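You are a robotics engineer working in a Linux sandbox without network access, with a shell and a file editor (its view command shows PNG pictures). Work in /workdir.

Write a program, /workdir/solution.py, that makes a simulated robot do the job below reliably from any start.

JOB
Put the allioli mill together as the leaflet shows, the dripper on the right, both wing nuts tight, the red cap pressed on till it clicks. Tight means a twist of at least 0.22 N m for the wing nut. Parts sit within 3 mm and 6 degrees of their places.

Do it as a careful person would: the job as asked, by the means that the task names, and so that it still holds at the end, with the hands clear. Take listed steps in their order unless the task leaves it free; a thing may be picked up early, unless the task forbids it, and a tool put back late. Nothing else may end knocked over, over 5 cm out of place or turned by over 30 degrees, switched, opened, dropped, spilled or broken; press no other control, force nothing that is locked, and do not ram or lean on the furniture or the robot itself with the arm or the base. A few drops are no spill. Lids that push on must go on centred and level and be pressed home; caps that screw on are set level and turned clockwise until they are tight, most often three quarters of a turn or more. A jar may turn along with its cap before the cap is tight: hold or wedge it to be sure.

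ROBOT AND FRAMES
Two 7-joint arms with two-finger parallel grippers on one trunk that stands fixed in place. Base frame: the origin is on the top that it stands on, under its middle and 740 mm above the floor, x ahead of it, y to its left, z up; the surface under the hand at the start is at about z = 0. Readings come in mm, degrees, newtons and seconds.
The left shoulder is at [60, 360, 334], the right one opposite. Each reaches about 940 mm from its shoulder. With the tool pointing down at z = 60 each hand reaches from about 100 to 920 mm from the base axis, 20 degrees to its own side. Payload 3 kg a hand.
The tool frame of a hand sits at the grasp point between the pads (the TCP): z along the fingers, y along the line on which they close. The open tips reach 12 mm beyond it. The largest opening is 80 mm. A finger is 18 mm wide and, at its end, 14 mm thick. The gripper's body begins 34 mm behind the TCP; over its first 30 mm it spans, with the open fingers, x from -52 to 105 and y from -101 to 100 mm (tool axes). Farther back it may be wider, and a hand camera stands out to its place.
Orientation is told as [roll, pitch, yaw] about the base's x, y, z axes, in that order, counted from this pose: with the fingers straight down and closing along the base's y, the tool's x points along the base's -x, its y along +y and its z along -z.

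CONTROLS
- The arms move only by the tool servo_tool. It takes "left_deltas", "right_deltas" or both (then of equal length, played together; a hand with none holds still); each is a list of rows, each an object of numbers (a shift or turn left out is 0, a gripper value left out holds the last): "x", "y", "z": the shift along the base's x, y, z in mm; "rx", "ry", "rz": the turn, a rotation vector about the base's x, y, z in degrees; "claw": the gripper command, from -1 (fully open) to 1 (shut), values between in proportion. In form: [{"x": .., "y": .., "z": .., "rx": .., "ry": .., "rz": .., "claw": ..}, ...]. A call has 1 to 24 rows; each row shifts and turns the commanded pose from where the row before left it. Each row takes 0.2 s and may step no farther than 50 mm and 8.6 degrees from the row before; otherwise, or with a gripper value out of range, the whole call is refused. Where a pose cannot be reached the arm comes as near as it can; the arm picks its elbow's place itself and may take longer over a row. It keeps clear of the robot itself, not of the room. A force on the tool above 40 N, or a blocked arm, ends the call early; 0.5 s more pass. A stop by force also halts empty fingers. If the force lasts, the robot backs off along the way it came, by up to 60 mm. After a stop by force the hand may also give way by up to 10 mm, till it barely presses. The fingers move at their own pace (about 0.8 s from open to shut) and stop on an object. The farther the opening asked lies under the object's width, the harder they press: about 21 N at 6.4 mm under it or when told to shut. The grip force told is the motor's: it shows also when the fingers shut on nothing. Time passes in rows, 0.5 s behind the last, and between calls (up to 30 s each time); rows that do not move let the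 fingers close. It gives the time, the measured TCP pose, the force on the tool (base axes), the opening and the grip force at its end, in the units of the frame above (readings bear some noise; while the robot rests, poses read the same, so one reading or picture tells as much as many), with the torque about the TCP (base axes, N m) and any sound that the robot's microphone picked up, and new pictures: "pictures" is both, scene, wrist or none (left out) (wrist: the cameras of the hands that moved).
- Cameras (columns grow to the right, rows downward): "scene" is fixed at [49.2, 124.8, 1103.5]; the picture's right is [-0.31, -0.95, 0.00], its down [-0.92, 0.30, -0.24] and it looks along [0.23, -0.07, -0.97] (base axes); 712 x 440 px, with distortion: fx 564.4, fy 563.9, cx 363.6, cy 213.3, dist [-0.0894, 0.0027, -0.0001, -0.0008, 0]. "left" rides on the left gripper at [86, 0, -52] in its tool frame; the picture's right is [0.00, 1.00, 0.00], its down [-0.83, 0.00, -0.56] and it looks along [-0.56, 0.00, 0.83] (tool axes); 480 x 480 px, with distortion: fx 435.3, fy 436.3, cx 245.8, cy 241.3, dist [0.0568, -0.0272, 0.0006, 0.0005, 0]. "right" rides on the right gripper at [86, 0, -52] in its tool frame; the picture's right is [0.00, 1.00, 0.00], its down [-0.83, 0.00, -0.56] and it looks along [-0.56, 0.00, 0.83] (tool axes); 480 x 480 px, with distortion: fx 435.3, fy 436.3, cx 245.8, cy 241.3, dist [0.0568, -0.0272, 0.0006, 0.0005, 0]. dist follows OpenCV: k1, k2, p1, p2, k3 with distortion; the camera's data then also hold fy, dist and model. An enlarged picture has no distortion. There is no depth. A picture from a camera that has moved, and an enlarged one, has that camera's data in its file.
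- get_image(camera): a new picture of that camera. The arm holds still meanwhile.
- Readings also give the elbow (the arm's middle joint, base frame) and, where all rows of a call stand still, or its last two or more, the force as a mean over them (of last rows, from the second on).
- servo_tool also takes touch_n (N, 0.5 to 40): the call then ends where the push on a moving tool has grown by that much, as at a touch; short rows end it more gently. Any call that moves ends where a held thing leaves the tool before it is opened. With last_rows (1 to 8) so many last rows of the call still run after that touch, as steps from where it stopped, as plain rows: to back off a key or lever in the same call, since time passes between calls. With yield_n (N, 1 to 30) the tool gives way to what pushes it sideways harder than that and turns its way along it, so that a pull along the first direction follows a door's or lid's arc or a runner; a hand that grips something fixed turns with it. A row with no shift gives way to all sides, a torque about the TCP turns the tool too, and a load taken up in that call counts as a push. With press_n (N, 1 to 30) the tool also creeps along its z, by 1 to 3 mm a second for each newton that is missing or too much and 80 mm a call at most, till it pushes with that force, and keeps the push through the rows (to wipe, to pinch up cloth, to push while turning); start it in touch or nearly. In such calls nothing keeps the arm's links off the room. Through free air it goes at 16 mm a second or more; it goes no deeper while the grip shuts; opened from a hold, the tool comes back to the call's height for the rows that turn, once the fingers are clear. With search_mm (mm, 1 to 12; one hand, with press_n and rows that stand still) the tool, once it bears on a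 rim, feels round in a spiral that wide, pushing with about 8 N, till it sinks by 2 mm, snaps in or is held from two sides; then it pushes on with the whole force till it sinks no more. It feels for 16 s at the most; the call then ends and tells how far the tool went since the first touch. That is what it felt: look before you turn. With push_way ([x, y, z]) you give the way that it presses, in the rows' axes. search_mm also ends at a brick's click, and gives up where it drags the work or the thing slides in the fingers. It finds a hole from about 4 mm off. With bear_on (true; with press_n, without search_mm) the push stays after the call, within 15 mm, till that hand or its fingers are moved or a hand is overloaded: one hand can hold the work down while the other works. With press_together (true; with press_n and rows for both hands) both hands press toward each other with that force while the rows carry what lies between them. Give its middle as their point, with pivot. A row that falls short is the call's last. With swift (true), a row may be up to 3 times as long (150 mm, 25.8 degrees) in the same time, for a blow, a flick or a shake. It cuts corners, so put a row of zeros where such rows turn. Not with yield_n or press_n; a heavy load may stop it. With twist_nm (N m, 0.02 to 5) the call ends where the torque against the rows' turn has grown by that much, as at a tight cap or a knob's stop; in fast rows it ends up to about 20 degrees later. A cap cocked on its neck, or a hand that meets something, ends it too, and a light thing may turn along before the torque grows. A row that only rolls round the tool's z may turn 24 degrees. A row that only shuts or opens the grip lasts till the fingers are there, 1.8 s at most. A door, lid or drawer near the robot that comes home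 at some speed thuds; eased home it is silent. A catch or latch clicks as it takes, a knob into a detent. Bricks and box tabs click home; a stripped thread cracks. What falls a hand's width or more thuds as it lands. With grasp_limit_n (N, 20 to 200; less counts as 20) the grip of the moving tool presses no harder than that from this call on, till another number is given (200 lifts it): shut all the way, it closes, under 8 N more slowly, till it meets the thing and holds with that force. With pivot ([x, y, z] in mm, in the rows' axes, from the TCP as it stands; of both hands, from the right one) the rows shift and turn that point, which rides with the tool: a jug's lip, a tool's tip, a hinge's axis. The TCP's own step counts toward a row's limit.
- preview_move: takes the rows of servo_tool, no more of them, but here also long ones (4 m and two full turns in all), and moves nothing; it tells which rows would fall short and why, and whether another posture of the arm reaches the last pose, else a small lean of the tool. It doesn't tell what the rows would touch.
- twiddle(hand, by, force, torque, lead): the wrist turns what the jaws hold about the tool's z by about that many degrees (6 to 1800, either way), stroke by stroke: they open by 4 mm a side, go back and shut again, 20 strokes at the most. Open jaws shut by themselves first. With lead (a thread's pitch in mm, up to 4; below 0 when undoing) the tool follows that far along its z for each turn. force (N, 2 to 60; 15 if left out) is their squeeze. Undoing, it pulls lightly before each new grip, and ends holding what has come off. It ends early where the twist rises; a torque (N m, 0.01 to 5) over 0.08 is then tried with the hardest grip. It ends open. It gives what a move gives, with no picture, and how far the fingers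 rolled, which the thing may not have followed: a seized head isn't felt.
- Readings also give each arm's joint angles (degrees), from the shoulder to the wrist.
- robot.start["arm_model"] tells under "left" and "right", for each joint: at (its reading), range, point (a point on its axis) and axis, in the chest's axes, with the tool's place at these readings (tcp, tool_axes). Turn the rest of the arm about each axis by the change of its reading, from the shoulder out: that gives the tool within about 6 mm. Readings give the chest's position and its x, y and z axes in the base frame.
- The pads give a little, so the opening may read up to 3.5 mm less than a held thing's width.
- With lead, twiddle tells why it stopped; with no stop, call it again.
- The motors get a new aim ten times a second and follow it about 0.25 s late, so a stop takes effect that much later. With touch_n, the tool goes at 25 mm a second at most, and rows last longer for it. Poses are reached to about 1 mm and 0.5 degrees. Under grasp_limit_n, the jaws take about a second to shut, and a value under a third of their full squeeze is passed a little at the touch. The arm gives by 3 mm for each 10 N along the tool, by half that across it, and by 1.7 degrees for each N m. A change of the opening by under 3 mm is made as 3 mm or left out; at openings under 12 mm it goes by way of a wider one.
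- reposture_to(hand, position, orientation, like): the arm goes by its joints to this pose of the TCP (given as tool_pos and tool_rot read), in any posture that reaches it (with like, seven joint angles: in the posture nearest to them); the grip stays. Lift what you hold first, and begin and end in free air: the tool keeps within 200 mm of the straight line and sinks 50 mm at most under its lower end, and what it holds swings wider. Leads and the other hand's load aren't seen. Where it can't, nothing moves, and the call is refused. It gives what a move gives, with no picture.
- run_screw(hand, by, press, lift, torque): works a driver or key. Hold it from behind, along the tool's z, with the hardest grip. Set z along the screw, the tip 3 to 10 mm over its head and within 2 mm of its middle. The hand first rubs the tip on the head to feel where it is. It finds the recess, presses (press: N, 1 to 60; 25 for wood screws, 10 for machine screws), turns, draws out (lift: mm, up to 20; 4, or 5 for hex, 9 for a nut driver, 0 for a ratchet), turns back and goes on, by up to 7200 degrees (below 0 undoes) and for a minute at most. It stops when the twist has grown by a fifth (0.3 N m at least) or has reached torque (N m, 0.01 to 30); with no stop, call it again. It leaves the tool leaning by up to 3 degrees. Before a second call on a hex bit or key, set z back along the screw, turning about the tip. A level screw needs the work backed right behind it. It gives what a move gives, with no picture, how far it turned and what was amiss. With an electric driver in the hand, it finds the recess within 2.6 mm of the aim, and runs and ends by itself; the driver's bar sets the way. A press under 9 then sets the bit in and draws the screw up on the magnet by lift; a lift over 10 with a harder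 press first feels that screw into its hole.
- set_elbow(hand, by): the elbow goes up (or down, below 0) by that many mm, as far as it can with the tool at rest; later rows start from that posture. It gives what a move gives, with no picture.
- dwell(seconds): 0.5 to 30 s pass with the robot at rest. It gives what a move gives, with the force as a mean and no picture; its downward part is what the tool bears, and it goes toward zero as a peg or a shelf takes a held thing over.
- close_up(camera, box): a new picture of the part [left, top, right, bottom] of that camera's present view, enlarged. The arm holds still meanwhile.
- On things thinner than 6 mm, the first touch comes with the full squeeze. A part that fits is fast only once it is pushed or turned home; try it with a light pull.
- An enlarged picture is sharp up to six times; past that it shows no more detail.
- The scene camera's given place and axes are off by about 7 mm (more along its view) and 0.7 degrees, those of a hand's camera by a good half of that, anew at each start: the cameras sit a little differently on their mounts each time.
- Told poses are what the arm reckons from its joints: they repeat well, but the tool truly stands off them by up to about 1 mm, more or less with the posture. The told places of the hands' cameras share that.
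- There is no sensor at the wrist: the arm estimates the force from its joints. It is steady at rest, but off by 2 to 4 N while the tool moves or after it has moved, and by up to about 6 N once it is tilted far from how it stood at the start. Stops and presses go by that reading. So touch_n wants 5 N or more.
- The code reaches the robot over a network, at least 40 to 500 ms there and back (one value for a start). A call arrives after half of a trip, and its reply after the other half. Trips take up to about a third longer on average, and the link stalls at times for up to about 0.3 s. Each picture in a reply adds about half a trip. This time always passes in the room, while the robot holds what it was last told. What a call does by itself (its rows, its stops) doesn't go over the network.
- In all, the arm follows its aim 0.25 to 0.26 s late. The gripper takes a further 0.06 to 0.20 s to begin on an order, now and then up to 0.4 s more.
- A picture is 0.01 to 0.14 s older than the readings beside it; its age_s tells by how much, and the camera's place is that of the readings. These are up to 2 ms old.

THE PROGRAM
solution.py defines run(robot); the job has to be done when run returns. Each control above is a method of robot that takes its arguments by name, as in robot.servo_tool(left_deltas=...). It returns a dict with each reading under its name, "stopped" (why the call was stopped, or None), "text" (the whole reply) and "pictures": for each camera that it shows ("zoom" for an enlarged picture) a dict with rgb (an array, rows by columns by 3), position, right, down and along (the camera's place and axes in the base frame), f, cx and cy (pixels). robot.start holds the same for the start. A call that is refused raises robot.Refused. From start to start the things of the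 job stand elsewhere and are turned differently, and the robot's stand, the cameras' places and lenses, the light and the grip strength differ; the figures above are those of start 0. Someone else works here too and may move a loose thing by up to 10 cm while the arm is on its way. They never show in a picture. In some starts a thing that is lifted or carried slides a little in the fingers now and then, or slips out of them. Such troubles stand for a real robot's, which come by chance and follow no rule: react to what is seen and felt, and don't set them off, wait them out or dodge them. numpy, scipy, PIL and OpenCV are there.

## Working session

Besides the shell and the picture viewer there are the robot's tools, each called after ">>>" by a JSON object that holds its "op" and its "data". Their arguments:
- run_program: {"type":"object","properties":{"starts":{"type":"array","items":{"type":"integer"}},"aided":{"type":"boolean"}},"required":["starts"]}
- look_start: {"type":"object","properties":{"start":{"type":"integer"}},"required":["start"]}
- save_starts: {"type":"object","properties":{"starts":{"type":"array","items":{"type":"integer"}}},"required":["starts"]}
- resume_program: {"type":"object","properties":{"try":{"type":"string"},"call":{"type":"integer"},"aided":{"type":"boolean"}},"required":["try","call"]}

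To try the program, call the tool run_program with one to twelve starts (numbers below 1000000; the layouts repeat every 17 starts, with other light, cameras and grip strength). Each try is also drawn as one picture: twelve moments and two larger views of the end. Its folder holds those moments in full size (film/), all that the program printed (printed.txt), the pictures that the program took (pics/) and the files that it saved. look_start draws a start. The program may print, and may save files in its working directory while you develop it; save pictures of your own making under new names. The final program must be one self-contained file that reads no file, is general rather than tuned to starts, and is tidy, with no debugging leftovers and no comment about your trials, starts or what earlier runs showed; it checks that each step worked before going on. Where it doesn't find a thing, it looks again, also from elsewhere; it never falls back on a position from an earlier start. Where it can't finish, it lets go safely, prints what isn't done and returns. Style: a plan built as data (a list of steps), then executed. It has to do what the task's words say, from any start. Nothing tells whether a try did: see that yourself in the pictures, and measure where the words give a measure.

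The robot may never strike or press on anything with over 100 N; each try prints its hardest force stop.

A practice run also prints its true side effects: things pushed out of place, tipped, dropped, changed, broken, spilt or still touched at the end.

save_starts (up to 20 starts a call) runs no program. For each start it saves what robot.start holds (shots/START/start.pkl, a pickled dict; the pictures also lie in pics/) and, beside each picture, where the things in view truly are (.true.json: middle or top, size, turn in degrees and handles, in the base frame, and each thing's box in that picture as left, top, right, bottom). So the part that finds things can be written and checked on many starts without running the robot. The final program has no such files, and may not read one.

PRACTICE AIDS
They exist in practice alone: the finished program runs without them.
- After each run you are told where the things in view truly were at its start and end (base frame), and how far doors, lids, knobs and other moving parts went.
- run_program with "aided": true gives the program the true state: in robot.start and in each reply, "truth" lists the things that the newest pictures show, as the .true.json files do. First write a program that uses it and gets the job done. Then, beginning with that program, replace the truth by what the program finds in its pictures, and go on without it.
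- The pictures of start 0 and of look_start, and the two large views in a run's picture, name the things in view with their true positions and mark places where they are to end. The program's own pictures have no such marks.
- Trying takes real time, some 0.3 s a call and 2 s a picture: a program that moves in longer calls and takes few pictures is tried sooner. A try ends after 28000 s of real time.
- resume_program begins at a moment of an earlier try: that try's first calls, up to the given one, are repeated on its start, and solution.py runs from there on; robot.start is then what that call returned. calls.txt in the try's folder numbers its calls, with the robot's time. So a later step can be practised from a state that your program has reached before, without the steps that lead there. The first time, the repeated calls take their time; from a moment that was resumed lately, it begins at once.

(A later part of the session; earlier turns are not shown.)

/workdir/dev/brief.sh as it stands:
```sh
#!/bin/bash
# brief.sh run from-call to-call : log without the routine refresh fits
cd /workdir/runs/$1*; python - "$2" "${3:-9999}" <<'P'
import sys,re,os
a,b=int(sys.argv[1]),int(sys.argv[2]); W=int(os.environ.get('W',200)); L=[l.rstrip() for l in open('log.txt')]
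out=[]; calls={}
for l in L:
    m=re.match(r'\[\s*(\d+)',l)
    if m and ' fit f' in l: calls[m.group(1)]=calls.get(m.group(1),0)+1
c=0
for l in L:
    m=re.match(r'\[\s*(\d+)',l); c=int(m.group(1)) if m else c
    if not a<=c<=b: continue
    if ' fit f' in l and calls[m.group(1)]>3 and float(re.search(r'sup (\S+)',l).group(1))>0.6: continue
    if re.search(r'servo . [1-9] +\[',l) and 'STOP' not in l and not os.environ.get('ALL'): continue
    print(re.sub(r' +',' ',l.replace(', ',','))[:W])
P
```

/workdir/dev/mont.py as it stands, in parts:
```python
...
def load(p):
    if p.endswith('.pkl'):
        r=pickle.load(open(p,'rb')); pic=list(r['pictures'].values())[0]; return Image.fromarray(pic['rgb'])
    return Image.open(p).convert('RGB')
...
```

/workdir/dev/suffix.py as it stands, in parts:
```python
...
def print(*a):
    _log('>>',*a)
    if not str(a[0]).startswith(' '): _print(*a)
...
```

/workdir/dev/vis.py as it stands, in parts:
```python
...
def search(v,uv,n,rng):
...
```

```bash
cd /workdir && c=$(grep -m1 ">> red cap" runs/029_start104/log.txt | sed 's/\[ *\([0-9]*\).*/\1/'); W=240 dev/brief.sh 029_start104 $((c+3)) $((c+45)); c=$(grep -m1 ">> crank" runs/029_start115/log.txt | sed 's/\[ *\([0-9]*\).*/\1/'); echo; grep -E "BEATER|CRANK|TRUE|short|search" runs/029_start115/log.txt | tail -32 | grep -v ",15.0\]\|, 15.0\]" | cut -c1-190
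```

```text
[403 784] fit f149 HOLDER p [417.8,-280.9,0.0] yaw -86.8 tilt 0.0 d [-0.2,-0.6,0.0] [0.0,0.0,0.3] sup 0.91 n 300
[403 784] fit f150 CAP p [186.6,-327.7,0.0] yaw 0.0 tilt 0.0 d [-0.4,-0.3,0.0] [0.0,0.0,0.0] sup 0.68 n 151
[403 784] fit f151 CAP p [186.5,-327.7,0.0] yaw 0.0 tilt 0.0 d [-0.1,0.0,0.0] [0.0,0.0,0.0] sup 0.71 n 151
[406 790] servo r 11 [233.0,-314.6,50.1] [0.0,55.3,15.2] F [0.4,-4.4,-0.2] Mz -0.4 op 31.7 [12,17,2,156,-1,62,1]
[406 790] approach ('red cap','right','pinch',0,'yaw',15,'lean',55,'open',32,'room 7.5 strain 0.00') 1.4s
[407 790] fit f152 CAP p [186.1,-327.9,0.0] yaw 0.0 tilt 0.0 d [-0.4,-0.2,0.0] [0.0,0.0,0.0] sup 0.92 n 148
[408 792] servo r 5 {'touch_n': 8.0} [217.5,-318.9,38.5] [0.0,55.1,15.1] F [1.0,-4.2,-2.3] Mz -0.4 op 31.7
[409 795] servo r 8 {'touch_n': 8.0} [186.8,-327.4,16.8] [0.0,55.0,15.2] F [2.8,-3.1,0.2] Mz -0.36 op 31.7 STOP stopped in row 8 (right hand): touch
[409 795] >> the fingers met something beside the red cap
[409 795] RECOVER; last text: ["urn about the tool's z of: [70.0,-60.0] | chest position: [0.1,0.1,334.0] | chest axes: [[1.0,0.0,0.0],[0.0,1.0,0.0],[0.0,0.0,1.0]] | stopped in row 8 (right hand): the force on the tool changed by as much as
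[411 798] TRUTH [(' crank',[301.0,26.0,198.0],-90.0,7)]
[413 802] servo r 11 [379.3,-300.1,409.7] [0.4,33.9,0.3] F [1.1,-3.0,-3.7] Mz -0.24 op 31.7 [8,-19,0,126,5,107,7]
[414 802] fit f153 HOLDER p [417.7,-281.1,0.0] yaw -86.7 tilt 0.0 d [0.2,-0.1,0.0] [0.0,0.0,0.2] sup 0.96 n 299
[414 802] fit f154 CAP p [186.7,-327.7,0.0] yaw 0.0 tilt 0.0 d [0.6,0.3,0.0] [0.0,0.0,0.0] sup 0.69 n 151
[414 802] fit f155 CAP p [186.7,-327.7,0.0] yaw 0.0 tilt 0.0 d [0.0,0.0,0.0] [0.0,0.0,0.0] sup 0.69 n 151
[417 807] servo r 11 [234.2,-314.9,50.6] [0.1,55.1,15.1] F [0.1,-2.3,-1.1] Mz -0.25 op 31.7 [11,17,3,156,-1,62,1]
[417 807] approach ('red cap','right','pinch',0,'yaw',15,'lean',55,'open',32,'room 7.5 strain 0.00') 1.2s
[418 807] fit f156 CAP p [186.1,-327.9,0.0] yaw 0.0 tilt 0.0 d [-0.6,-0.3,0.0] [0.0,0.0,0.0] sup 0.93 n 148
[419 810] servo r 5 {'touch_n': 8.0} [217.4,-319.1,38.8] [0.1,55.0,15.0] F [0.7,-5.0,-0.3] Mz -0.42 op 31.7
[420 813] servo r 8 {'touch_n': 8.0} [188.3,-327.4,16.6] [0.1,54.9,15.0] F [3.4,-3.2,-1.5] Mz -0.39 op 31.7 STOP stopped in row 8 (right hand): touch
[420 813] >> the fingers met something beside the red cap
[420 813] RECOVER; last text: ["n about the tool's z of: [160.0,-260.0] | chest position: [0.1,0.1,334.0] | chest axes: [[1.0,0.0,0.0],[0.0,1.0,0.0],[0.0,0.0,1.0]] | stopped in row 8 (right hand): the force on the tool changed by as much as
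[422 816] TRUTH [(' crank',[301.0,26.0,198.0],-90.0,7)]
[424 819] servo r 11 [378.4,-300.5,409.3] [-0.4,33.8,-0.5] F [0.9,-0.7,-1.3] Mz -0.16 op 31.7 [6,-20,1,126,4,107,8]
[425 819] fit f157 HOLDER p [417.9,-280.9,0.0] yaw -86.9 tilt 0.0 d [-0.2,0.2,0.0] [0.0,0.0,-0.2] sup 0.90 n 299
[425 819] fit f158 CAP p [186.2,-327.9,0.0] yaw 0.0 tilt 0.0 d [0.1,0.1,0.0] [0.0,0.0,0.0] sup 0.72 n 151
[425 819] fit f159 CAP p [186.2,-327.8,0.0] yaw 0.0 tilt 0.0 d [-0.0,0.0,0.0] [0.0,0.0,0.0] sup 0.70 n 151
[428 824] servo r 11 [227.9,-303.2,50.0] [0.3,55.2,30.0] F [0.5,-4.2,-1.7] Mz -0.42 op 31.7 [14,17,8,157,-9,62,1]
[428 824] approach ('red cap','right','pinch',0,'yaw',30,'lean',55,'open',32,'room 7.5 strain 0.00') 1.3s
[429 824] fit f160 CAP p [186.3,-327.9,0.0] yaw 0.0 tilt 0.0 d [0.1,-0.0,0.0] [0.0,0.0,0.0] sup 0.91 n 148
[430 827] servo r 4 {'touch_n': 8.0} [214.3,-312.0,40.0] [0.3,55.0,29.9] F [0.3,-4.2,-1.7] Mz -0.48 op 31.7
[431 829] servo r 8 {'touch_n': 8.0} [186.7,-327.2,16.9] [0.2,54.9,30.4] F [1.8,-3.9,-0.1] Mz -0.46 op 31.7
[432 829] fit f161 CAP p [186.3,-328.3,0.0] yaw 0.0 tilt 0.0 d [-0.1,-0.4,0.0] [0.0,0.0,0.0] sup 0.94 n 82
[438 841] servo r 19 [478.9,-400.8,30.3] [-0.5,54.8,-0.5] F [1.8,-4.3,-1.8] Mz -0.37 op 16.8 [-1,42,-4,107,-1,85,-3]
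[440 841] fit f162 CAP p [479.4,-401.6,13.8] yaw -30.2 tilt 0.2 d [0.3,-0.7,0.0] [0.2,0.1,-0.0] sup 0.94 n 177
[441 845] servo r 8 {'touch_n': 6.0} [478.9,-400.4,16.4] [-0.5,54.7,-0.5] F [1.4,-3.0,-0.4] Mz -0.27 op 16.8 STOP stopped in row 8 (right hand): touch

[258   507]   fit f074 BEATER p [302.4, 0.1, 134.9] yaw -90.0 tilt 0.2 d [-0.6, -0.9, 0.3] [0.0, 0.0, -0.1] sup 0.91 n 447
[260   514] >>    short 9.3
[261   532]     servo r 2 {'press_n': 10, 'search_mm': 3} [302.6, 0.7, 175.3] [0.9, 0.4, 65.9] F [-10.3, 3.3, 9.3] Mz -0.09 op 17.2   the right tool went since the first touch: [1.8, -1.5, 0
[265   536]   fit f076 BEATER p [301.5, 0.8, 37.0] yaw -84.6 tilt 0.0 d [-0.1, 0.3, -0.2] [-0.0, 0.0, 5.6] sup 0.87 n 342
[265   536]   TRUE [([301.0, 0.0], 37.0, -84.0, 0)]
[268   540]   fit f080 CRANK p [189.3, -306.3, 0.0] yaw -111.5 tilt 0.0 d [-0.0, -0.2, 0.0] [0.0, 0.0, -0.0] sup 0.85 n 389
[286   565] >>    short 1.0
[290   569]   TRUE [([300.0, -35.0], 98.0, -48.0, 0)]
[293   573]   fit f090 CRANK p [189.6, -306.2, 0.0] yaw -111.4 tilt 0.0 d [-0.2, 0.3, 0.0] [0.0, 0.0, 0.0] sup 0.85 n 389
[316   602]   fit f098 CRANK p [189.3, -306.3, 0.0] yaw -111.4 tilt 0.0 d [0.2, -0.2, 0.0] [0.0, 0.0, 0.0] sup 0.88 n 389
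[336   629] >>    short -0.1
[341   636]   TRUE [([300.0, -35.0], 153.0, -58.0, 0)]
[344   640]   fit f107 CRANK p [189.5, -306.3, 0.0] yaw -111.3 tilt 0.0 d [-0.1, 0.2, 0.0] [0.0, 0.0, 0.1] sup 0.86 n 389
[344   640]   fit f109 CRANK p [189.5, -306.3, 0.0] yaw -111.3 tilt 0.0 d [-0.0, 0.0, 0.0] [0.0, 0.0, -0.0] sup 0.86 n 389
[348   645]   fit f110 CRANK p [189.5, -306.8, 0.0] yaw -111.5 tilt 0.0 d [0.4, 0.2, 0.0] [0.0, 0.0, -0.1] sup 0.90 n 365
[351   650]   fit f111 CRANK p [189.6, -307.3, 0.0] yaw -111.2 tilt 0.0 d [0.4, 0.3, 0.0] [0.0, 0.0, 0.3] sup 0.80 n 350
[360   660]   fit f112 CRANK p [460.8, -374.1, 13.4] yaw 158.2 tilt 0.6 d [-0.2, 0.9, -0.7] [0.1, -0.5, -0.6] sup 0.83 n 597
[367   670]   fit f115 CRANK p [460.8, -374.9, 0.0] yaw 159.4 tilt 0.0 d [-0.2, 0.7, 0.0] [0.0, 0.0, 1.2] sup 0.87 n 231
[371   675]   fit f116 CRANK p [461.3, -375.1, 0.0] yaw 158.6 tilt 0.0 d [-0.6, 0.0, 0.0] [0.0, 0.0, -0.9] sup 0.89 n 359
[374   680]   fit f117 CRANK p [461.4, -375.1, 0.0] yaw 158.7 tilt 0.0 d [-0.1, -0.1, 0.0] [0.0, 0.0, 0.2] sup 0.89 n 213
[380   688]   fit f118 CRANK p [303.0, 0.6, 216.6] yaw -90.9 tilt 0.3 d [-1.4, -0.7, 1.2] [0.1, -0.1, -0.5] sup 0.71 n 366
[380   688]   fit f119 BEATER p [301.4, 1.0, 37.2] yaw -83.6 tilt 0.0 d [-0.2, 0.2, 0.0] [0.0, 0.0, 6.6] sup 0.86 n 388
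[383   695] >>    short 1.2
[387   698]   fit f120 CRANK p [301.7, 2.0, 180.0] yaw -84.0 tilt 5.6 d [-1.0, 0.5, -0.2] [-0.1, -5.6, -0.4] sup 0.88 n 335
[387   698]   TRUE [([298.0, 26.0], 174.0, -84.0, 7)]
[427   751]   fit f133 BEATER p [301.4, 1.4, 37.2] yaw -83.6 tilt 0.0 d [-0.4, 0.0, 0.0] [0.0, 0.0, -0.0] sup 0.95 n 154
[429   755] >>    short 0.9
[434   762]   TRUE [([301.0, 1.0], 191.0, -48.0, 0)]
```

```bash
cd /workdir && grep -E "(servo|set_e) r" runs/029_start103/log.txt | grep -E "\[-?[0-9]+(, -?[0-9]+){6}\]" | sed -E 's/ F \[[^]]*\] Mz [^ ]* op [^ ]*//; s/, /,/g; s/ +/ /g' | grep -v twist | awk '!/\[30[01]\.[0-9],-?8[456]\./' | tail -16 | cut -c1-170; ALL=1 W=260 dev/brief.sh 029_start108 469 478; grep -h "\[261 " runs/029_start115/log.txt | cut -c150-600; grep -h "set_e" runs/029*/log.txt | sed -E 's/ F \[[^]]*\] Mz [^ ]* op [^ ]*//; s/, /,/g; s/ +/ /g' | cut -c1-150
```

```text
[248 566] servo r 11 [298.6,-85.0,136.9] [0.1,0.2,-155.4] [-61,26,100,159,-49,36,-121] 
[250 575] servo r 11 [298.5,-84.2,136.9] [0.0,0.2,-155.5] [-61,26,100,159,-48,35,-122] 
[257 589] servo r 15 [379.1,-299.4,409.8] [-0.1,34.0,-0.3] [-115,31,132,126,-7,108,28] 
[258 591] set_e r 0 {'hand': 'right','by': 400} [379.2,-299.0,409.7] [-0.1,34.0,-0.2] [-133,24,146,126,-2,107,19] right hand out of reach,approached as far as the arm can
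[262 597] servo r 11 [412.1,-249.1,213.1] [0.0,0.2,59.8] [-115,30,129,158,-32,47,-19] 
[265 603] servo r 9 {'touch_n': 8.0} [412.0,-249.2,152.0] [-0.1,-0.2,61.5] [-108,17,119,160,-30,32,-23] 
[273 615] servo r 17 [299.1,-1.0,272.1] [-0.1,0.4,89.6] [-80,21,137,144,-18,53,-20] 
[277 623] servo r 20 {'touch_n': 6.0} [299.9,-1.6,183.4] [0.3,0.2,90.1] [-75,8,130,149,-10,36,-27] 
[284 635] servo r 15 [378.7,-300.2,410.7] [-0.1,34.1,-0.3] [-113,32,131,125,-8,108,29] 
[285 637] set_e r 0 {'hand': 'right','by': 400} [378.8,-299.9,410.6] [-0.2,34.1,-0.2] [-153,20,163,126,2,107,13] right hand out of reach,approached as far as the arm can:
[289 644] servo r 13 [450.8,-174.5,133.2] [0.1,0.2,75.1] [-105,-4,132,150,7,27,-55] 
[292 649] servo r 9 {'touch_n': 8.0} [451.5,-173.1,73.2] [0.0,0.2,75.0] [-113,-18,144,148,30,20,-71] 
[299 661] servo r 17 [298.8,-36.3,190.7] [-0.2,-0.2,90.3] [-82,16,133,154,-19,38,-23] 
[304 669] servo r 14 {'touch_n': 6.0} [300.5,-37.1,155.6] [0.1,-0.7,90.3] [-76,8,127,156,-12,29,-28] STOP stopped in row 14 (right hand): touch
[310 679] servo r 15 [378.5,-299.7,410.8] [-0.1,34.3,0.0] [-116,30,133,125,-7,108,27] 
[311 681] set_e r 0 {'hand': 'right','by': 400} [378.4,-299.4,410.7] [0.0,34.2,0.2] [-133,24,146,126,-2,107,19] right hand out of reach,approached as far as the arm can: 
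[469 797] servo r 1 [133.6,-257.6,16.9] [0.0,55.1,30.2] F [1.7,-1.8,-0.2] Mz -0.25 op 55.5 head pan,tilt: [6.2,64.7]
[470 798] servo r 1 [133.6,-257.6,16.9] [0.0,55.1,30.2] F [1.9,-1.8,-0.2] Mz -0.25 op 55.5 head pan,tilt: [6.2,64.7]
[471 799] servo r 1 [133.7,-257.3,16.6] [0.0,54.6,30.0] F [1.9,-1.4,-1.3] Mz -0.23 op 55.5 head pan,tilt: [6.2,64.7]
[472 800] servo r 1 [133.7,-257.3,16.5] [0.0,54.7,30.0] F [2.0,-1.5,-1.6] Mz -0.23 op 17.0 head pan,tilt: [6.2,64.7]
[473 801] servo r 3 [133.3,-257.6,28.3] [0.0,54.7,29.9] F [0.8,-1.7,-2.4] Mz -0.32 op 17.0 head pan,tilt: [6.2,64.7]
[473 801] >> there is no free spot for the red cap
[473 801] RECOVER; last text: []
[474 804] servo r 1 [133.4,-257.5,28.4] [0.0,54.7,29.9] F [0.9,-1.7,-2.4] Mz -0.36 op 17.0 head pan,tilt: [6.2,64.7]
[475 805] servo r 4 [133.3,-257.5,31.4] [0.0,54.7,30.0] F [2.5,-1.0,-2.8] Mz -0.39 op 17.0 right hand out of reach,approached as far as the arm can: row 1 (row 1: the arm would meet the robot's body; short by 4.0 mm and 0.0 degrees) | head pan,tilt: [6.2,64.7]
[475 805] Traceback (most recent call last):
 File "solution.py",line 1346,in perform
 self.fetch(step)
 ~~~~~~~~~~^^^^^^
 File "solution.py",line 1279,in fetch
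 self.set_aside(holder,hand)
 ~~~~~~~~~~~~~~^^^^^^^^^^^^^^
 File "solution.py",line 1269,in set_aside
 raise Trouble('there is no free spot for the %s' % hand.load.kind.name)
<run_path>.Trouble: there is no free spot for the red cap

During handling of the above exception,another exception occurred:

Traceback (most recent call last):
 File "solution.py",line 1542,in run
 try: _run(_Spy(robot))
 ~~~~^^^^^^^^^^^^^
 File "solution.py",line 1448,in run
 fitter.perform(step)
 ~~~~~~~~~~~~~~^^^^^^
 File "solution.py",line 1535,in _pf
 _dump(self,step.name); r=_perform(self,step); _dump(self,"after_"+step.name)
 ~~~~~~~~^^^^^^^^^^^
 File "solution.py",line 1356,in perform
 self.recover()
 ~~~~~~~~~~~~^^
 File "solution.py",line 1546,in _rc
 _log(' RECOVER; last text:',[h.reply['text'][-300:].replace('\n',' | ') for h in self.hands.values() if h.reply['stopped']]); _recover(self)
 ~~~~~~~~^^^^^^
 File "solution.py",line 1368,in recover
 hand.move(hand.aim.raised(30),step=10.0)
 ~~~~~~~~~^^^^^^^^^^^^^^^^^^^^^^^^^^^^^^^^
 File "solution.py",line 761,in move
 raise Trouble('the %s hand did not get there' % self.name)
<run_path>.Trouble: the right hand did not get there

went since the first touch: [1.8, -1.5, 0.0]
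[213 425] set_e r 0 {'hand': 'right','by': 400} [379.7,-199.5,409.5] [-0.2,34.2,-0.2] [-7,-16,24,121,15,107,14] right hand out of reach,approached as 
[383 633] set_e r 0 {'hand': 'right','by': 400} [381.2,-199.9,410.4] [0.1,34.2,0.3] [-15,-17,31,121,16,108,12] right hand out of reach,approached as f
[178 380] set_e r 0 {'hand': 'right','by': 400} [378.1,-299.2,409.1] [0.0,34.0,0.0] [-142,22,154,126,0,107,16] right hand out of reach,approached as f
[216 450] set_e r 0 {'hand': 'right','by': 400} [348.1,-112.0,299.7] [0.0,0.0,152.4] [-122,29,163,151,-10,57,-104] right hand out of reach,approached 
[258 591] set_e r 0 {'hand': 'right','by': 400} [379.2,-299.0,409.7] [-0.1,34.0,-0.2] [-133,24,146,126,-2,107,19] right hand out of reach,approached a
[285 637] set_e r 0 {'hand': 'right','by': 400} [378.8,-299.9,410.6] [-0.2,34.1,-0.2] [-153,20,163,126,2,107,13] right hand out of reach,approached as
[311 681] set_e r 0 {'hand': 'right','by': 400} [378.4,-299.4,410.7] [0.0,34.2,0.2] [-133,24,146,126,-2,107,19] right hand out of reach,approached as 
[169 264] set_e r 0 {'hand': 'right','by': 400} [270.2,-43.3,300.1] [-0.1,-0.2,-155.7] [45,-28,11,151,6,57,-153] right hand out of reach,approached as
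[373 688] set_e l 0 {'hand': 'left','by': 400} [380.4,300.2,410.1] [0.2,34.0,0.1] [-154,20,164,125,1,107,13] left hand out of reach,approached as far 
```

```bash
cd /workdir && cat dev/kin.py | head -60; python - <<'E'
import pickle,numpy as np
np.set_printoptions(suppress=True,precision=3,linewidth=200)
s=pickle.load(open('/workdir/shots/0/start.pkl','rb'))
print(s.keys())
for k,v in s['arm_model']['right'].items(): print(k,np.array(v).tolist())
E
```

```text
import numpy as np
from scipy.spatial.transform import Rotation as Rot
def rodr(a, t):
    K = np.array([[0,-a[2],a[1]],[a[2],0,-a[0]],[-a[1],a[0],0]])
    return np.eye(3)+np.sin(t)*K+(1-np.cos(t))*K@K
class Kin:
    def __init__(s, start, hand):
        m = start['arm_model'][hand]
        C = np.array(start['chest axes'],float).T; c = np.array(start['chest position'],float)
        s.at = np.array(m['at']); s.lim = np.array(m['range'])
        s.pt = np.array(m['point'])@C.T+c; s.ax = np.array(m['axis'])@C.T
        s.ax /= np.linalg.norm(s.ax,axis=1)[:,None]
        s.tcp = C@np.array(m['tcp'])+c; s.R = C@np.array(m['tool_axes']).T
    def fk(s, q):
        R = np.eye(3); t = np.zeros(3); P=[]; A=[]
        for i in range(7):
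            P.append(R@s.pt[i]+t); A.append(R@s.ax[i])
            Q = rodr(s.ax[i], np.radians(q[i]-s.at[i]))
            t = t + R@(s.pt[i]-Q@s.pt[i]); R = R@Q
        return R@s.tcp+t, R@s.R, np.array(P), np.array(A)
    def jac(s,q):
        p,R,P,A = s.fk(q)
        return p,R,np.vstack([np.cross(A,p-P).T/300., A.T])
    def ik(s, p, R, q, margin=3, iters=60, center=0.0):
        q=np.array(q,float); lo=s.lim[:,0]+margin; hi=s.lim[:,1]-margin
        for _ in range(iters):
            p1,R1,J=s.jac(q)
            e=np.r_[(p-p1)/300., Rot.from_matrix(R@R1.T).as_rotvec()]
            if np.linalg.norm(e)<1e-4: return q,True
            free=np.ones(7,bool)
            for k in range(4):
                Jf=J*free
                dq=np.degrees(Jf.T@np.linalg.solve(Jf@Jf.T+1e-4*np.eye(6),e))
                dq*=min(1,15/max(1e-9,abs(dq).max()))
                bad=((q<=lo)&(dq<0))|((q>=hi)&(dq>0))
                if not (bad&free).any(): break
                free&=~bad
            q=np.clip(q+dq,lo,hi)
        return q,False
dict_keys(['stopped', 'text', 't', 'left_tool_pos', 'left_tool_rot', 'left_ft_force', 'left_moment', 'left_opening', 'left_grasp_force', 'left_joint angles', 'left_elbow', 'right_tool_pos', 'right_tool_rot', 'right_ft_force', 'right_moment', 'right_opening', 'right_grasp_force', 'right_joint angles', 'right_elbow', 'chest position', 'chest axes', 'pictures', 'arm_model'])
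at [17.75, 6.56, 4.77, 101.92, -0.57, 71.54, 22.64]
range [[-164.0, 164.0], [-99.0, 99.0], [-164.0, 164.0], [6.0, 174.0], [-164.0, 164.0], [-33.0, 179.0], [-209.0, 119.0]]
point [[60.0, -360.0, 0.0], [60.0, -360.0, 0.0], [94.4, -349.0, 314.0], [170.1, -317.6, 304.6], [530.6, -167.9, 261.3], [530.6, -167.9, 261.3], [611.8, -133.9, 154.3]]
axis [[0.0, 0.0, 1.0], [-0.3048, 0.9524, 0.0], [0.1088, 0.0348, 0.9935], [-0.3825, 0.9239, 0.0095], [0.8753, 0.3656, -0.3166], [-0.3854, 0.9227, 0.0001], [0.0, 0.0001, -1.0]]
slides [False, False, False, False, False, False, False]
tcp [611.8, -133.9, 54.3]
tool_axes [[-1.0, -0.0006, 0.0], [-0.0006, 1.0, 0.0001], [0.0, 0.0001, -1.0]]
```

```bash
cd /workdir && cat > dev/stats.py <<'E'
import re,glob,sys,numpy as np,collections
S=collections.defaultdict(list); C=collections.defaultdict(list)
for f in sorted(sum((glob.glob('/workdir/runs/%s*/log.txt'%a) for a in sys.argv[1:]),[])):
    L=open(f).read().split('\n')
    for i,l in enumerate(L):
        m=re.search(r'fit (f\d+) (\w+) p \[(.*?)\] yaw (\S+) tilt (\S+) d \[(.*?)\] \[(.*?)\] sup (\S+) n (\d+)',l)
        if m:
            d=np.array(eval(m[6])); r=np.array(eval(m[7])); z=eval(m[3])[2]
            typ='check' if i+1<len(L) and ('TRUE' in L[i+1] or 'CHECK' in L[i+1]) else 'stand' if d[2]==0 and float(m[5])==0 and z in(0,14,15,16) else 'other'
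            S[(typ,m[2])].append((float(m[8]),f.split('/')[-2][4:]+'/'+m[1],int(m[9])))
            if typ=='check': C[m[2]].append((*d,*r))
for k in sorted(S):
    v=sorted(S[k]); print(k,len(v),'med %.2f'%np.median([x[0] for x in v]),'low',[(x[0],x[1][5:],x[2]) for x in v if x[0]>0.05][:3])
for k,v in C.items(): print(k,'max',np.abs(v).max(0))
E
python dev/stats.py 029; grep -h "seek" runs/029*/log.txt | grep -o "float32([0-9.]*)\|float64([0-9.]*)" | grep -o "(.*)" | sort | head -12 | tr '\n' ' '; grep -h short runs/029*/log.txt | grep -v preview | grep ">>" | awk '{print $NF}' | tr '\n' ' '
```

```text
('check', 'BEATER') 5 med 0.89 low [(0.85, '108/f151', 344), (0.87, '115/f076', 342), (0.89, '104/f104', 342)]
('check', 'BRIDGE') 6 med 0.98 low [(0.95, '108/f025', 265), (0.96, '104/f026', 271), (0.98, '103/f026', 280)]
('check', 'CAP') 3 med 0.88 low [(0.87, '102/f117', 149), (0.88, '104/f171', 150), (0.88, '115/f134', 150)]
('check', 'CRANK') 4 med 0.88 low [(0.87, '108/f205', 341), (0.88, '102/f103', 330), (0.88, '115/f120', 335)]
('check', 'DRIPPER') 5 med 0.95 low [(0.94, '108/f162', 178), (0.95, '102/f077', 178), (0.95, '103/f094', 186)]
('check', 'LID') 4 med 0.90 low [(0.87, '108/f189', 245), (0.89, '104/f133', 246), (0.9, '115/f105', 246)]
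('check', 'MORTAR') 6 med 0.84 low [(0.8, '108/f011', 310), (0.83, '102/f011', 302), (0.83, '104/f011', 320)]
('check', 'NUT') 10 med 0.92 low [(0.9, '102/f040', 184), (0.9, '115/f063', 189), (0.91, '103/f073', 172)]
('check', 'RING') 6 med 0.89 low [(0.83, '106/f019', 394), (0.84, '103/f019', 384), (0.89, '104/f019', 385)]
('other', 'BASE') 25 med 0.85 low [(0.74, '108/f010', 186), (0.79, '106/f010', 187), (0.8, '106/f106', 173)]
('other', 'BEATER') 12 med 0.91 low [(0.85, '102/f116', 149), (0.86, '115/f119', 388), (0.87, '102/f102', 387)]
('other', 'BRIDGE') 16 med 0.87 low [(0.66, '108/f150', 361), (0.72, '102/f065', 277), (0.72, '102/f076', 159)]
('other', 'CAP') 6 med 0.92 low [(0.89, '102/f115', 135), (0.89, '115/f132', 157), (0.91, '115/f126', 172)]
('other', 'CRANK') 11 med 0.82 low [(0.65, '102/f101', 352), (0.69, '108/f196', 122), (0.71, '115/f118', 366)]
('other', 'DRIPPER') 9 med 0.89 low [(0.87, '102/f075', 294), (0.87, '102/f086', 243), (0.87, '108/f188', 243)]
('other', 'LID') 7 med 0.88 low [(0.76, '108/f170', 332), (0.83, '115/f103', 286), (0.86, '104/f123', 222)]
('other', 'MORTAR') 12 med 0.85 low [(0.73, '104/f009', 353), (0.74, '104/f018', 232), (0.75, '108/f018', 368)]
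('other', 'NUT') 29 med 0.81 low [(0.61, '106/f105', 217), (0.61, '106/f111', 223), (0.68, '104/f063', 260)]
('other', 'RING') 6 med 0.84 low [(0.76, '108/f017', 326), (0.78, '104/f017', 291), (0.84, '106/f017', 301)]
('stand', 'BASE') 6 med 0.84 low [(0.82, '103/f010', 246), (0.83, '103/f050', 229), (0.84, '104/f091', 201)]
('stand', 'BEATER') 57 med 0.89 low [(0.77, '108/f111', 361), (0.81, '108/f058', 350), (0.82, '108/f090', 352)]
('stand', 'BRIDGE') 35 med 0.78 low [(0.49, '104/f023', 112), (0.57, '108/f022', 142), (0.63, '115/f023', 118)]
('stand', 'CAP') 92 med 0.80 low [(0.66, '104/f046', 151), (0.68, '103/f078', 151), (0.68, '104/f150', 151)]
('stand', 'CRANK') 80 med 0.81 low [(0.72, '106/f092', 382), (0.73, '108/f202', 210), (0.74, '108/f200', 387)]
('stand', 'DRIPPER') 55 med 0.94 low [(0.68, '102/f074', 114), (0.76, '115/f084', 125), (0.8, '108/f073', 178)]
('stand', 'HOLDER') 71 med 0.91 low [(0.73, '108/f065', 267), (0.74, '108/f123', 269), (0.79, '103/f074', 262)]
('stand', 'LID') 83 med 0.85 low [(0.63, '108/f169', 227), (0.75, '102/f084', 194), (0.76, '103/f096', 278)]
('stand', 'MORTAR') 24 med 0.86 low [(0.73, '104/f008', 195), (0.77, '108/f008', 183), (0.79, '103/f008', 207)]
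('stand', 'NUT') 126 med 0.85 low [(0.24, '106/f087', 203), (0.25, '106/f084', 203), (0.27, '106/f096', 184)]
('stand', 'RING') 30 med 0.92 low [(0.79, '108/f016', 202), (0.81, '115/f016', 192), (0.83, '104/f016', 184)]
MORTAR max [1.  0.4 0.6 0.1 0.4 0. ]
RING max [1.  1.2 0.4 0.3 0.4 0. ]
BRIDGE max [1.2 0.2 0.4 0.1 0.1 0.3]
NUT max [1.1 0.7 0.8 0.6 1.1 5.2]
BEATER max [0.4 0.5 0.8 0.1 0.1 5.6]
DRIPPER max [0.2 0.4 0.6 0.2 0.5 0. ]
LID max [0.5 1.2 0.4 0.1 0.4 0. ]
CRANK max [1.5 0.6 0.7 0.4 5.8 0.5]
CAP max [0.5 0.5 0.5 0.4 0.3 0. ]
(0.44) (0.69) (0.69) (0.72) (0.73) (0.74) (0.75) (0.75) (0.77) (0.77) (0.78) (0.78) 0.1 -0.5 -0.9 -0.3 0.0 -0.5 -0.4 -0.3 0.8 1.2 0.7 0.2 25.1 -0.1 0.4 -0.3 0.9 0.9 -0.4 -0.5 0.2 0.0 0.2 1.8 0.5 1.4 1.8 -0.4 -0.4 0.3 -0.2 8.4 8.5 8.4 7.9 8.5 8.5 13.5 3.5 0.4 -0.1 -0.0 -0.3 0.5 1.3 0.5 1.1 -0.3 -0.6 -0.8 0.1 -0.0 9.3 1.0 -0.1 1.2 0.9 
```

```bash
cd /workdir && f=$(grep -l "short 25.1" runs/029*/log.txt); echo $f; n=$(grep -n "short 25.1" $f | cut -d: -f1); sed -n "$((n-9)),$((n+8))p" $f | sed 's/, /,/g; s/  */ /g' | cut -c1-260; grep -h -B3 "short 1.8" runs/029*/log.txt | sed 's/, /,/g; s/  */ /g' | cut -c1-150; grep -h -A3 "twist_nm.*STOP" runs/029*/log.txt | grep -o "Mz [-0-9.]*\|STOP.\{50\}\|^--" | tr '\n' ' ' | sed 's/STOP stopped in row [0-9]* (right hand): the torque grew by/S/g; s/--/\n/g' | cut -c1-200
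```

```text
runs/029_start103/log.txt
[ 85 154] servo l 8 {'touch_n': 8.0} [367.6,201.0,28.7] [-0.1,0.0,-55.2] F [0.0,0.3,-0.2] Mz 0.03 op 69.7 
[ 86 154] fit f023 BRIDGE p [374.6,191.3,14.0] yaw -55.3 tilt 0.0 d [-0.2,0.4,0.0] [0.0,0.0,-0.1] sup 0.75 n 138
[ 87 156] servo l 1 [367.4,201.0,28.8] [-0.1,0.0,-55.2] F [-0.2,0.3,-0.2] Mz 0.0 op 51.7 
[ 88 158] servo l 2 [367.0,201.2,40.3] [-0.1,0.0,-55.2] F [0.9,-0.2,-1.5] Mz -0.14 op 51.7 
[ 90 162] servo l 13 [299.3,11.1,161.0] [0.1,0.0,-89.8] F [0.3,-0.2,-1.1] Mz 0.07 op 51.7 [57,-3,-1,152,0,31,-34] 
[ 92 162] fit f024 BRIDGE p [298.4,-1.2,145.8] yaw -89.4 tilt 0.3 d [0.3,-1.0,-0.4] [-0.2,-0.3,0.5] sup 0.94 n 248
[ 92 162] fit f025 BASE p [299.0,-1.0,-0.0] yaw -89.6 tilt 0.0 d [0.5,-0.2,0.0] [0.0,0.0,0.0] sup 0.87 n 53
[ 93 165] servo l 2 [300.5,11.1,150.1] [0.1,0.1,-90.2] F [-0.1,-0.8,-1.7] Mz 0.1 op 51.7 
[ 94 167] servo l 16 {'touch_n': 6.0} [300.8,11.1,146.3] [0.1,0.0,-90.2] F [-0.2,-0.5,-1.7] Mz 0.09 op 51.7 [56,-1,-1,152,0,29,-35] STOP stopped in row 4 (left hand): touch
[ 94 167] >> short 25.1
[ 95 170] servo l 2 {'press_n': 10,'search_mm': 3} [300.4,11.4,120.9] [-0.1,0.3,-90.3] F [-0.7,-0.4,2.2] Mz 0.1 op 51.7 STOP the left tool went since the first touch: [-0.3,0.1,-25.3] | stopped in row 2 (left hand): it sank and bears again,or is held from two 
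[ 96 172] servo l 1 [300.3,11.5,120.9] [-0.1,0.3,-90.3] F [-0.4,-0.7,0.3] Mz 0.11 op 69.5 
[ 97 173] servo l 2 [300.6,11.4,135.9] [-0.1,0.2,-90.3] F [-0.6,-0.7,-0.3] Mz 0.06 op 69.5 
[ 98 174] servo l 2 [300.0,11.5,181.4] [-0.1,0.2,-90.2] F [-0.7,-0.6,-1.0] Mz -0.03 op 69.5 
[ 99 174] fit f026 BRIDGE p [299.0,-1.5,105.9] yaw -89.9 tilt 0.2 d [0.5,0.0,-0.1] [-0.1,-0.1,-0.3] sup 0.98 n 280
[ 99 174] TRUE [([300.0,-1.0],106.0,-90.0,0)]
[ 99 174] >> left wing nut
[101 180] servo l 15 [379.5,300.7,409.2] [-0.2,34.2,0.0] F [-1.4,-1.3,-0.5] Mz 0.04 op 69.5 [26,-20,-17,126,2,107,12] 
[301 629] servo r 1 [300.1,-36.6,179.5] [-0.1,-0.2,89.9] F [-3.0,0.2,-1.6] Mz -0.12 op 39.6 
[302 630] servo r 1 [300.1,-36.6,179.3] [-0.1,-0.2,89.4] F [-2.1,-0.4,-0.7] Mz -0.12 op 39.6 
[303 634] servo r 14 {'touch_n': 6.0} [300.6,-36.4,155.7] [-0.1,-0.3,89.4] F [-3.9,-0.1,-0.6] Mz -0.07 op 39.6 [31,-6,23,156,5,29,-39] STOP stopped in
[303 634] >> short 1.8
--
[463 879] servo r 2 [299.2,0.5,218.6] [0.0,-0.1,89.4] F [-1.9,-1.3,-0.3] Mz -0.09 op 16.8 
[464 880] servo r 1 [300.1,0.8,217.9] [0.0,-0.1,89.4] F [0.4,-0.2,1.0] Mz -0.07 op 16.8 
[465 883] servo r 8 {'touch_n': 6.0} [300.0,0.6,206.7] [0.0,-0.1,89.4] F [-1.8,-0.4,1.8] Mz -0.01 op 16.8 STOP stopped in row 8 (right hand): touch
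[465 883] >> short 1.8
Mz -0.14 STOP stopped in row 20 (right hand): the held thing le Mz -0.14 Mz 0.62 Mz -0.1 
 Mz 0.11 STOP stopped in row 9 (right hand): the held thing lef Mz 0.57 Mz -0.05 Mz -0.1 
 Mz -0.03 STOP stopped in row 13 (right hand): the torque grew b Mz -0.04 Mz 0.04 Mz -0.01 
 Mz 0.18 STOP stopped in row 12 (right hand): the held thing le Mz 0.54 Mz 0.1 Mz -0.1 
 Mz 0.14 STOP stopped in row 9 (right hand): the held thing lef Mz 0.43 Mz 0.54 Mz -0.16 
 Mz -0.08 STOP stopped in row 10 (right hand): the torque grew b Mz -0.12 Mz -0.09 Mz -0.08 
 Mz 0.41 STOP stopped in row 11 (right hand): the torque grew b Mz 0.58 STOP stopped in row 1 (right hand): the held thing lef 
 Mz 0.14 STOP head pan, tilt: [6.2, 64.7] | stopped in row 11 ( Mz 0.37 Mz 0.42 Mz 0.52 
 Mz -0.02 STOP head pan, tilt: [6.2, 64.7] | stopped in row 12 ( Mz -0.03 Mz 0.45 Mz -0.02 
 Mz -0.02 STOP stopped in row 18 (right hand): the torque grew b Mz -0.02 Mz 0.3 Mz -0.02 
 Mz 0.1 S Mz 0.0 Mz 0.46 Mz 0.12 
```

```bash
cd /workdir && cat > dev/nuts.py <<'E'
import re,glob,sys
for f in sorted(sum((glob.glob('/workdir/runs/%s*/log.txt'%a) for a in sys.argv[1:]),[])):
    out='';n=0;on=False
    for l in open(f):
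        m=re.search(r'servo . (\d+) (\{.*?\})? ?\[(.*?)\] \[(.*?)\] F \[(.*?)\] Mz (\S+) op (\S+)',l)
        if m and 'twist' in l:
            n+=1; on='STOP' in l
            if on: out+=' [#%d %s y%.0f %s]'%(n,'left' if 'thing left' in l else 'tq',eval(m[4])[2],m[6])
        elif m and on and float(m[7])<30: out+=' %s'%m[6]+('L' if 'STOP' in l else '')
        elif m and on: on=False; out+=' /'+m[6]
        if 'TRUE' in l and n: print(f.split('/')[-2][4:],out); out='';n=0
E
python dev/nuts.py 029
```

```text
start102  [#13 left y9 -0.14] -0.14 0.62 /-0.1
start102  [#13 left y132 0.11] 0.57 /-0.05
start103  [#13 tq y98 -0.03] -0.04 0.04 -0.01 0.1 0.49 /-0.03
start103  [#13 left y89 0.18] 0.54 /0.1
start104  [#13 left y135 0.14] 0.43 0.54 /-0.16
start104  [#13 tq y114 -0.08] -0.12 -0.09 -0.08 0.39 -0.03 0.39 0.64 /-0.08
start108  [#13 left y112 0.14] 0.37 0.42 0.52 /-0.09
start108  [#13 tq y89 -0.02] -0.03 0.45 -0.02 0.46 /-0.09
start115  [#13 tq y30 -0.02] -0.02 0.3 -0.02 0.06 0.53 /0.0
start115  [#13 tq y125 0.1] 0.0 0.46 /0.12
```

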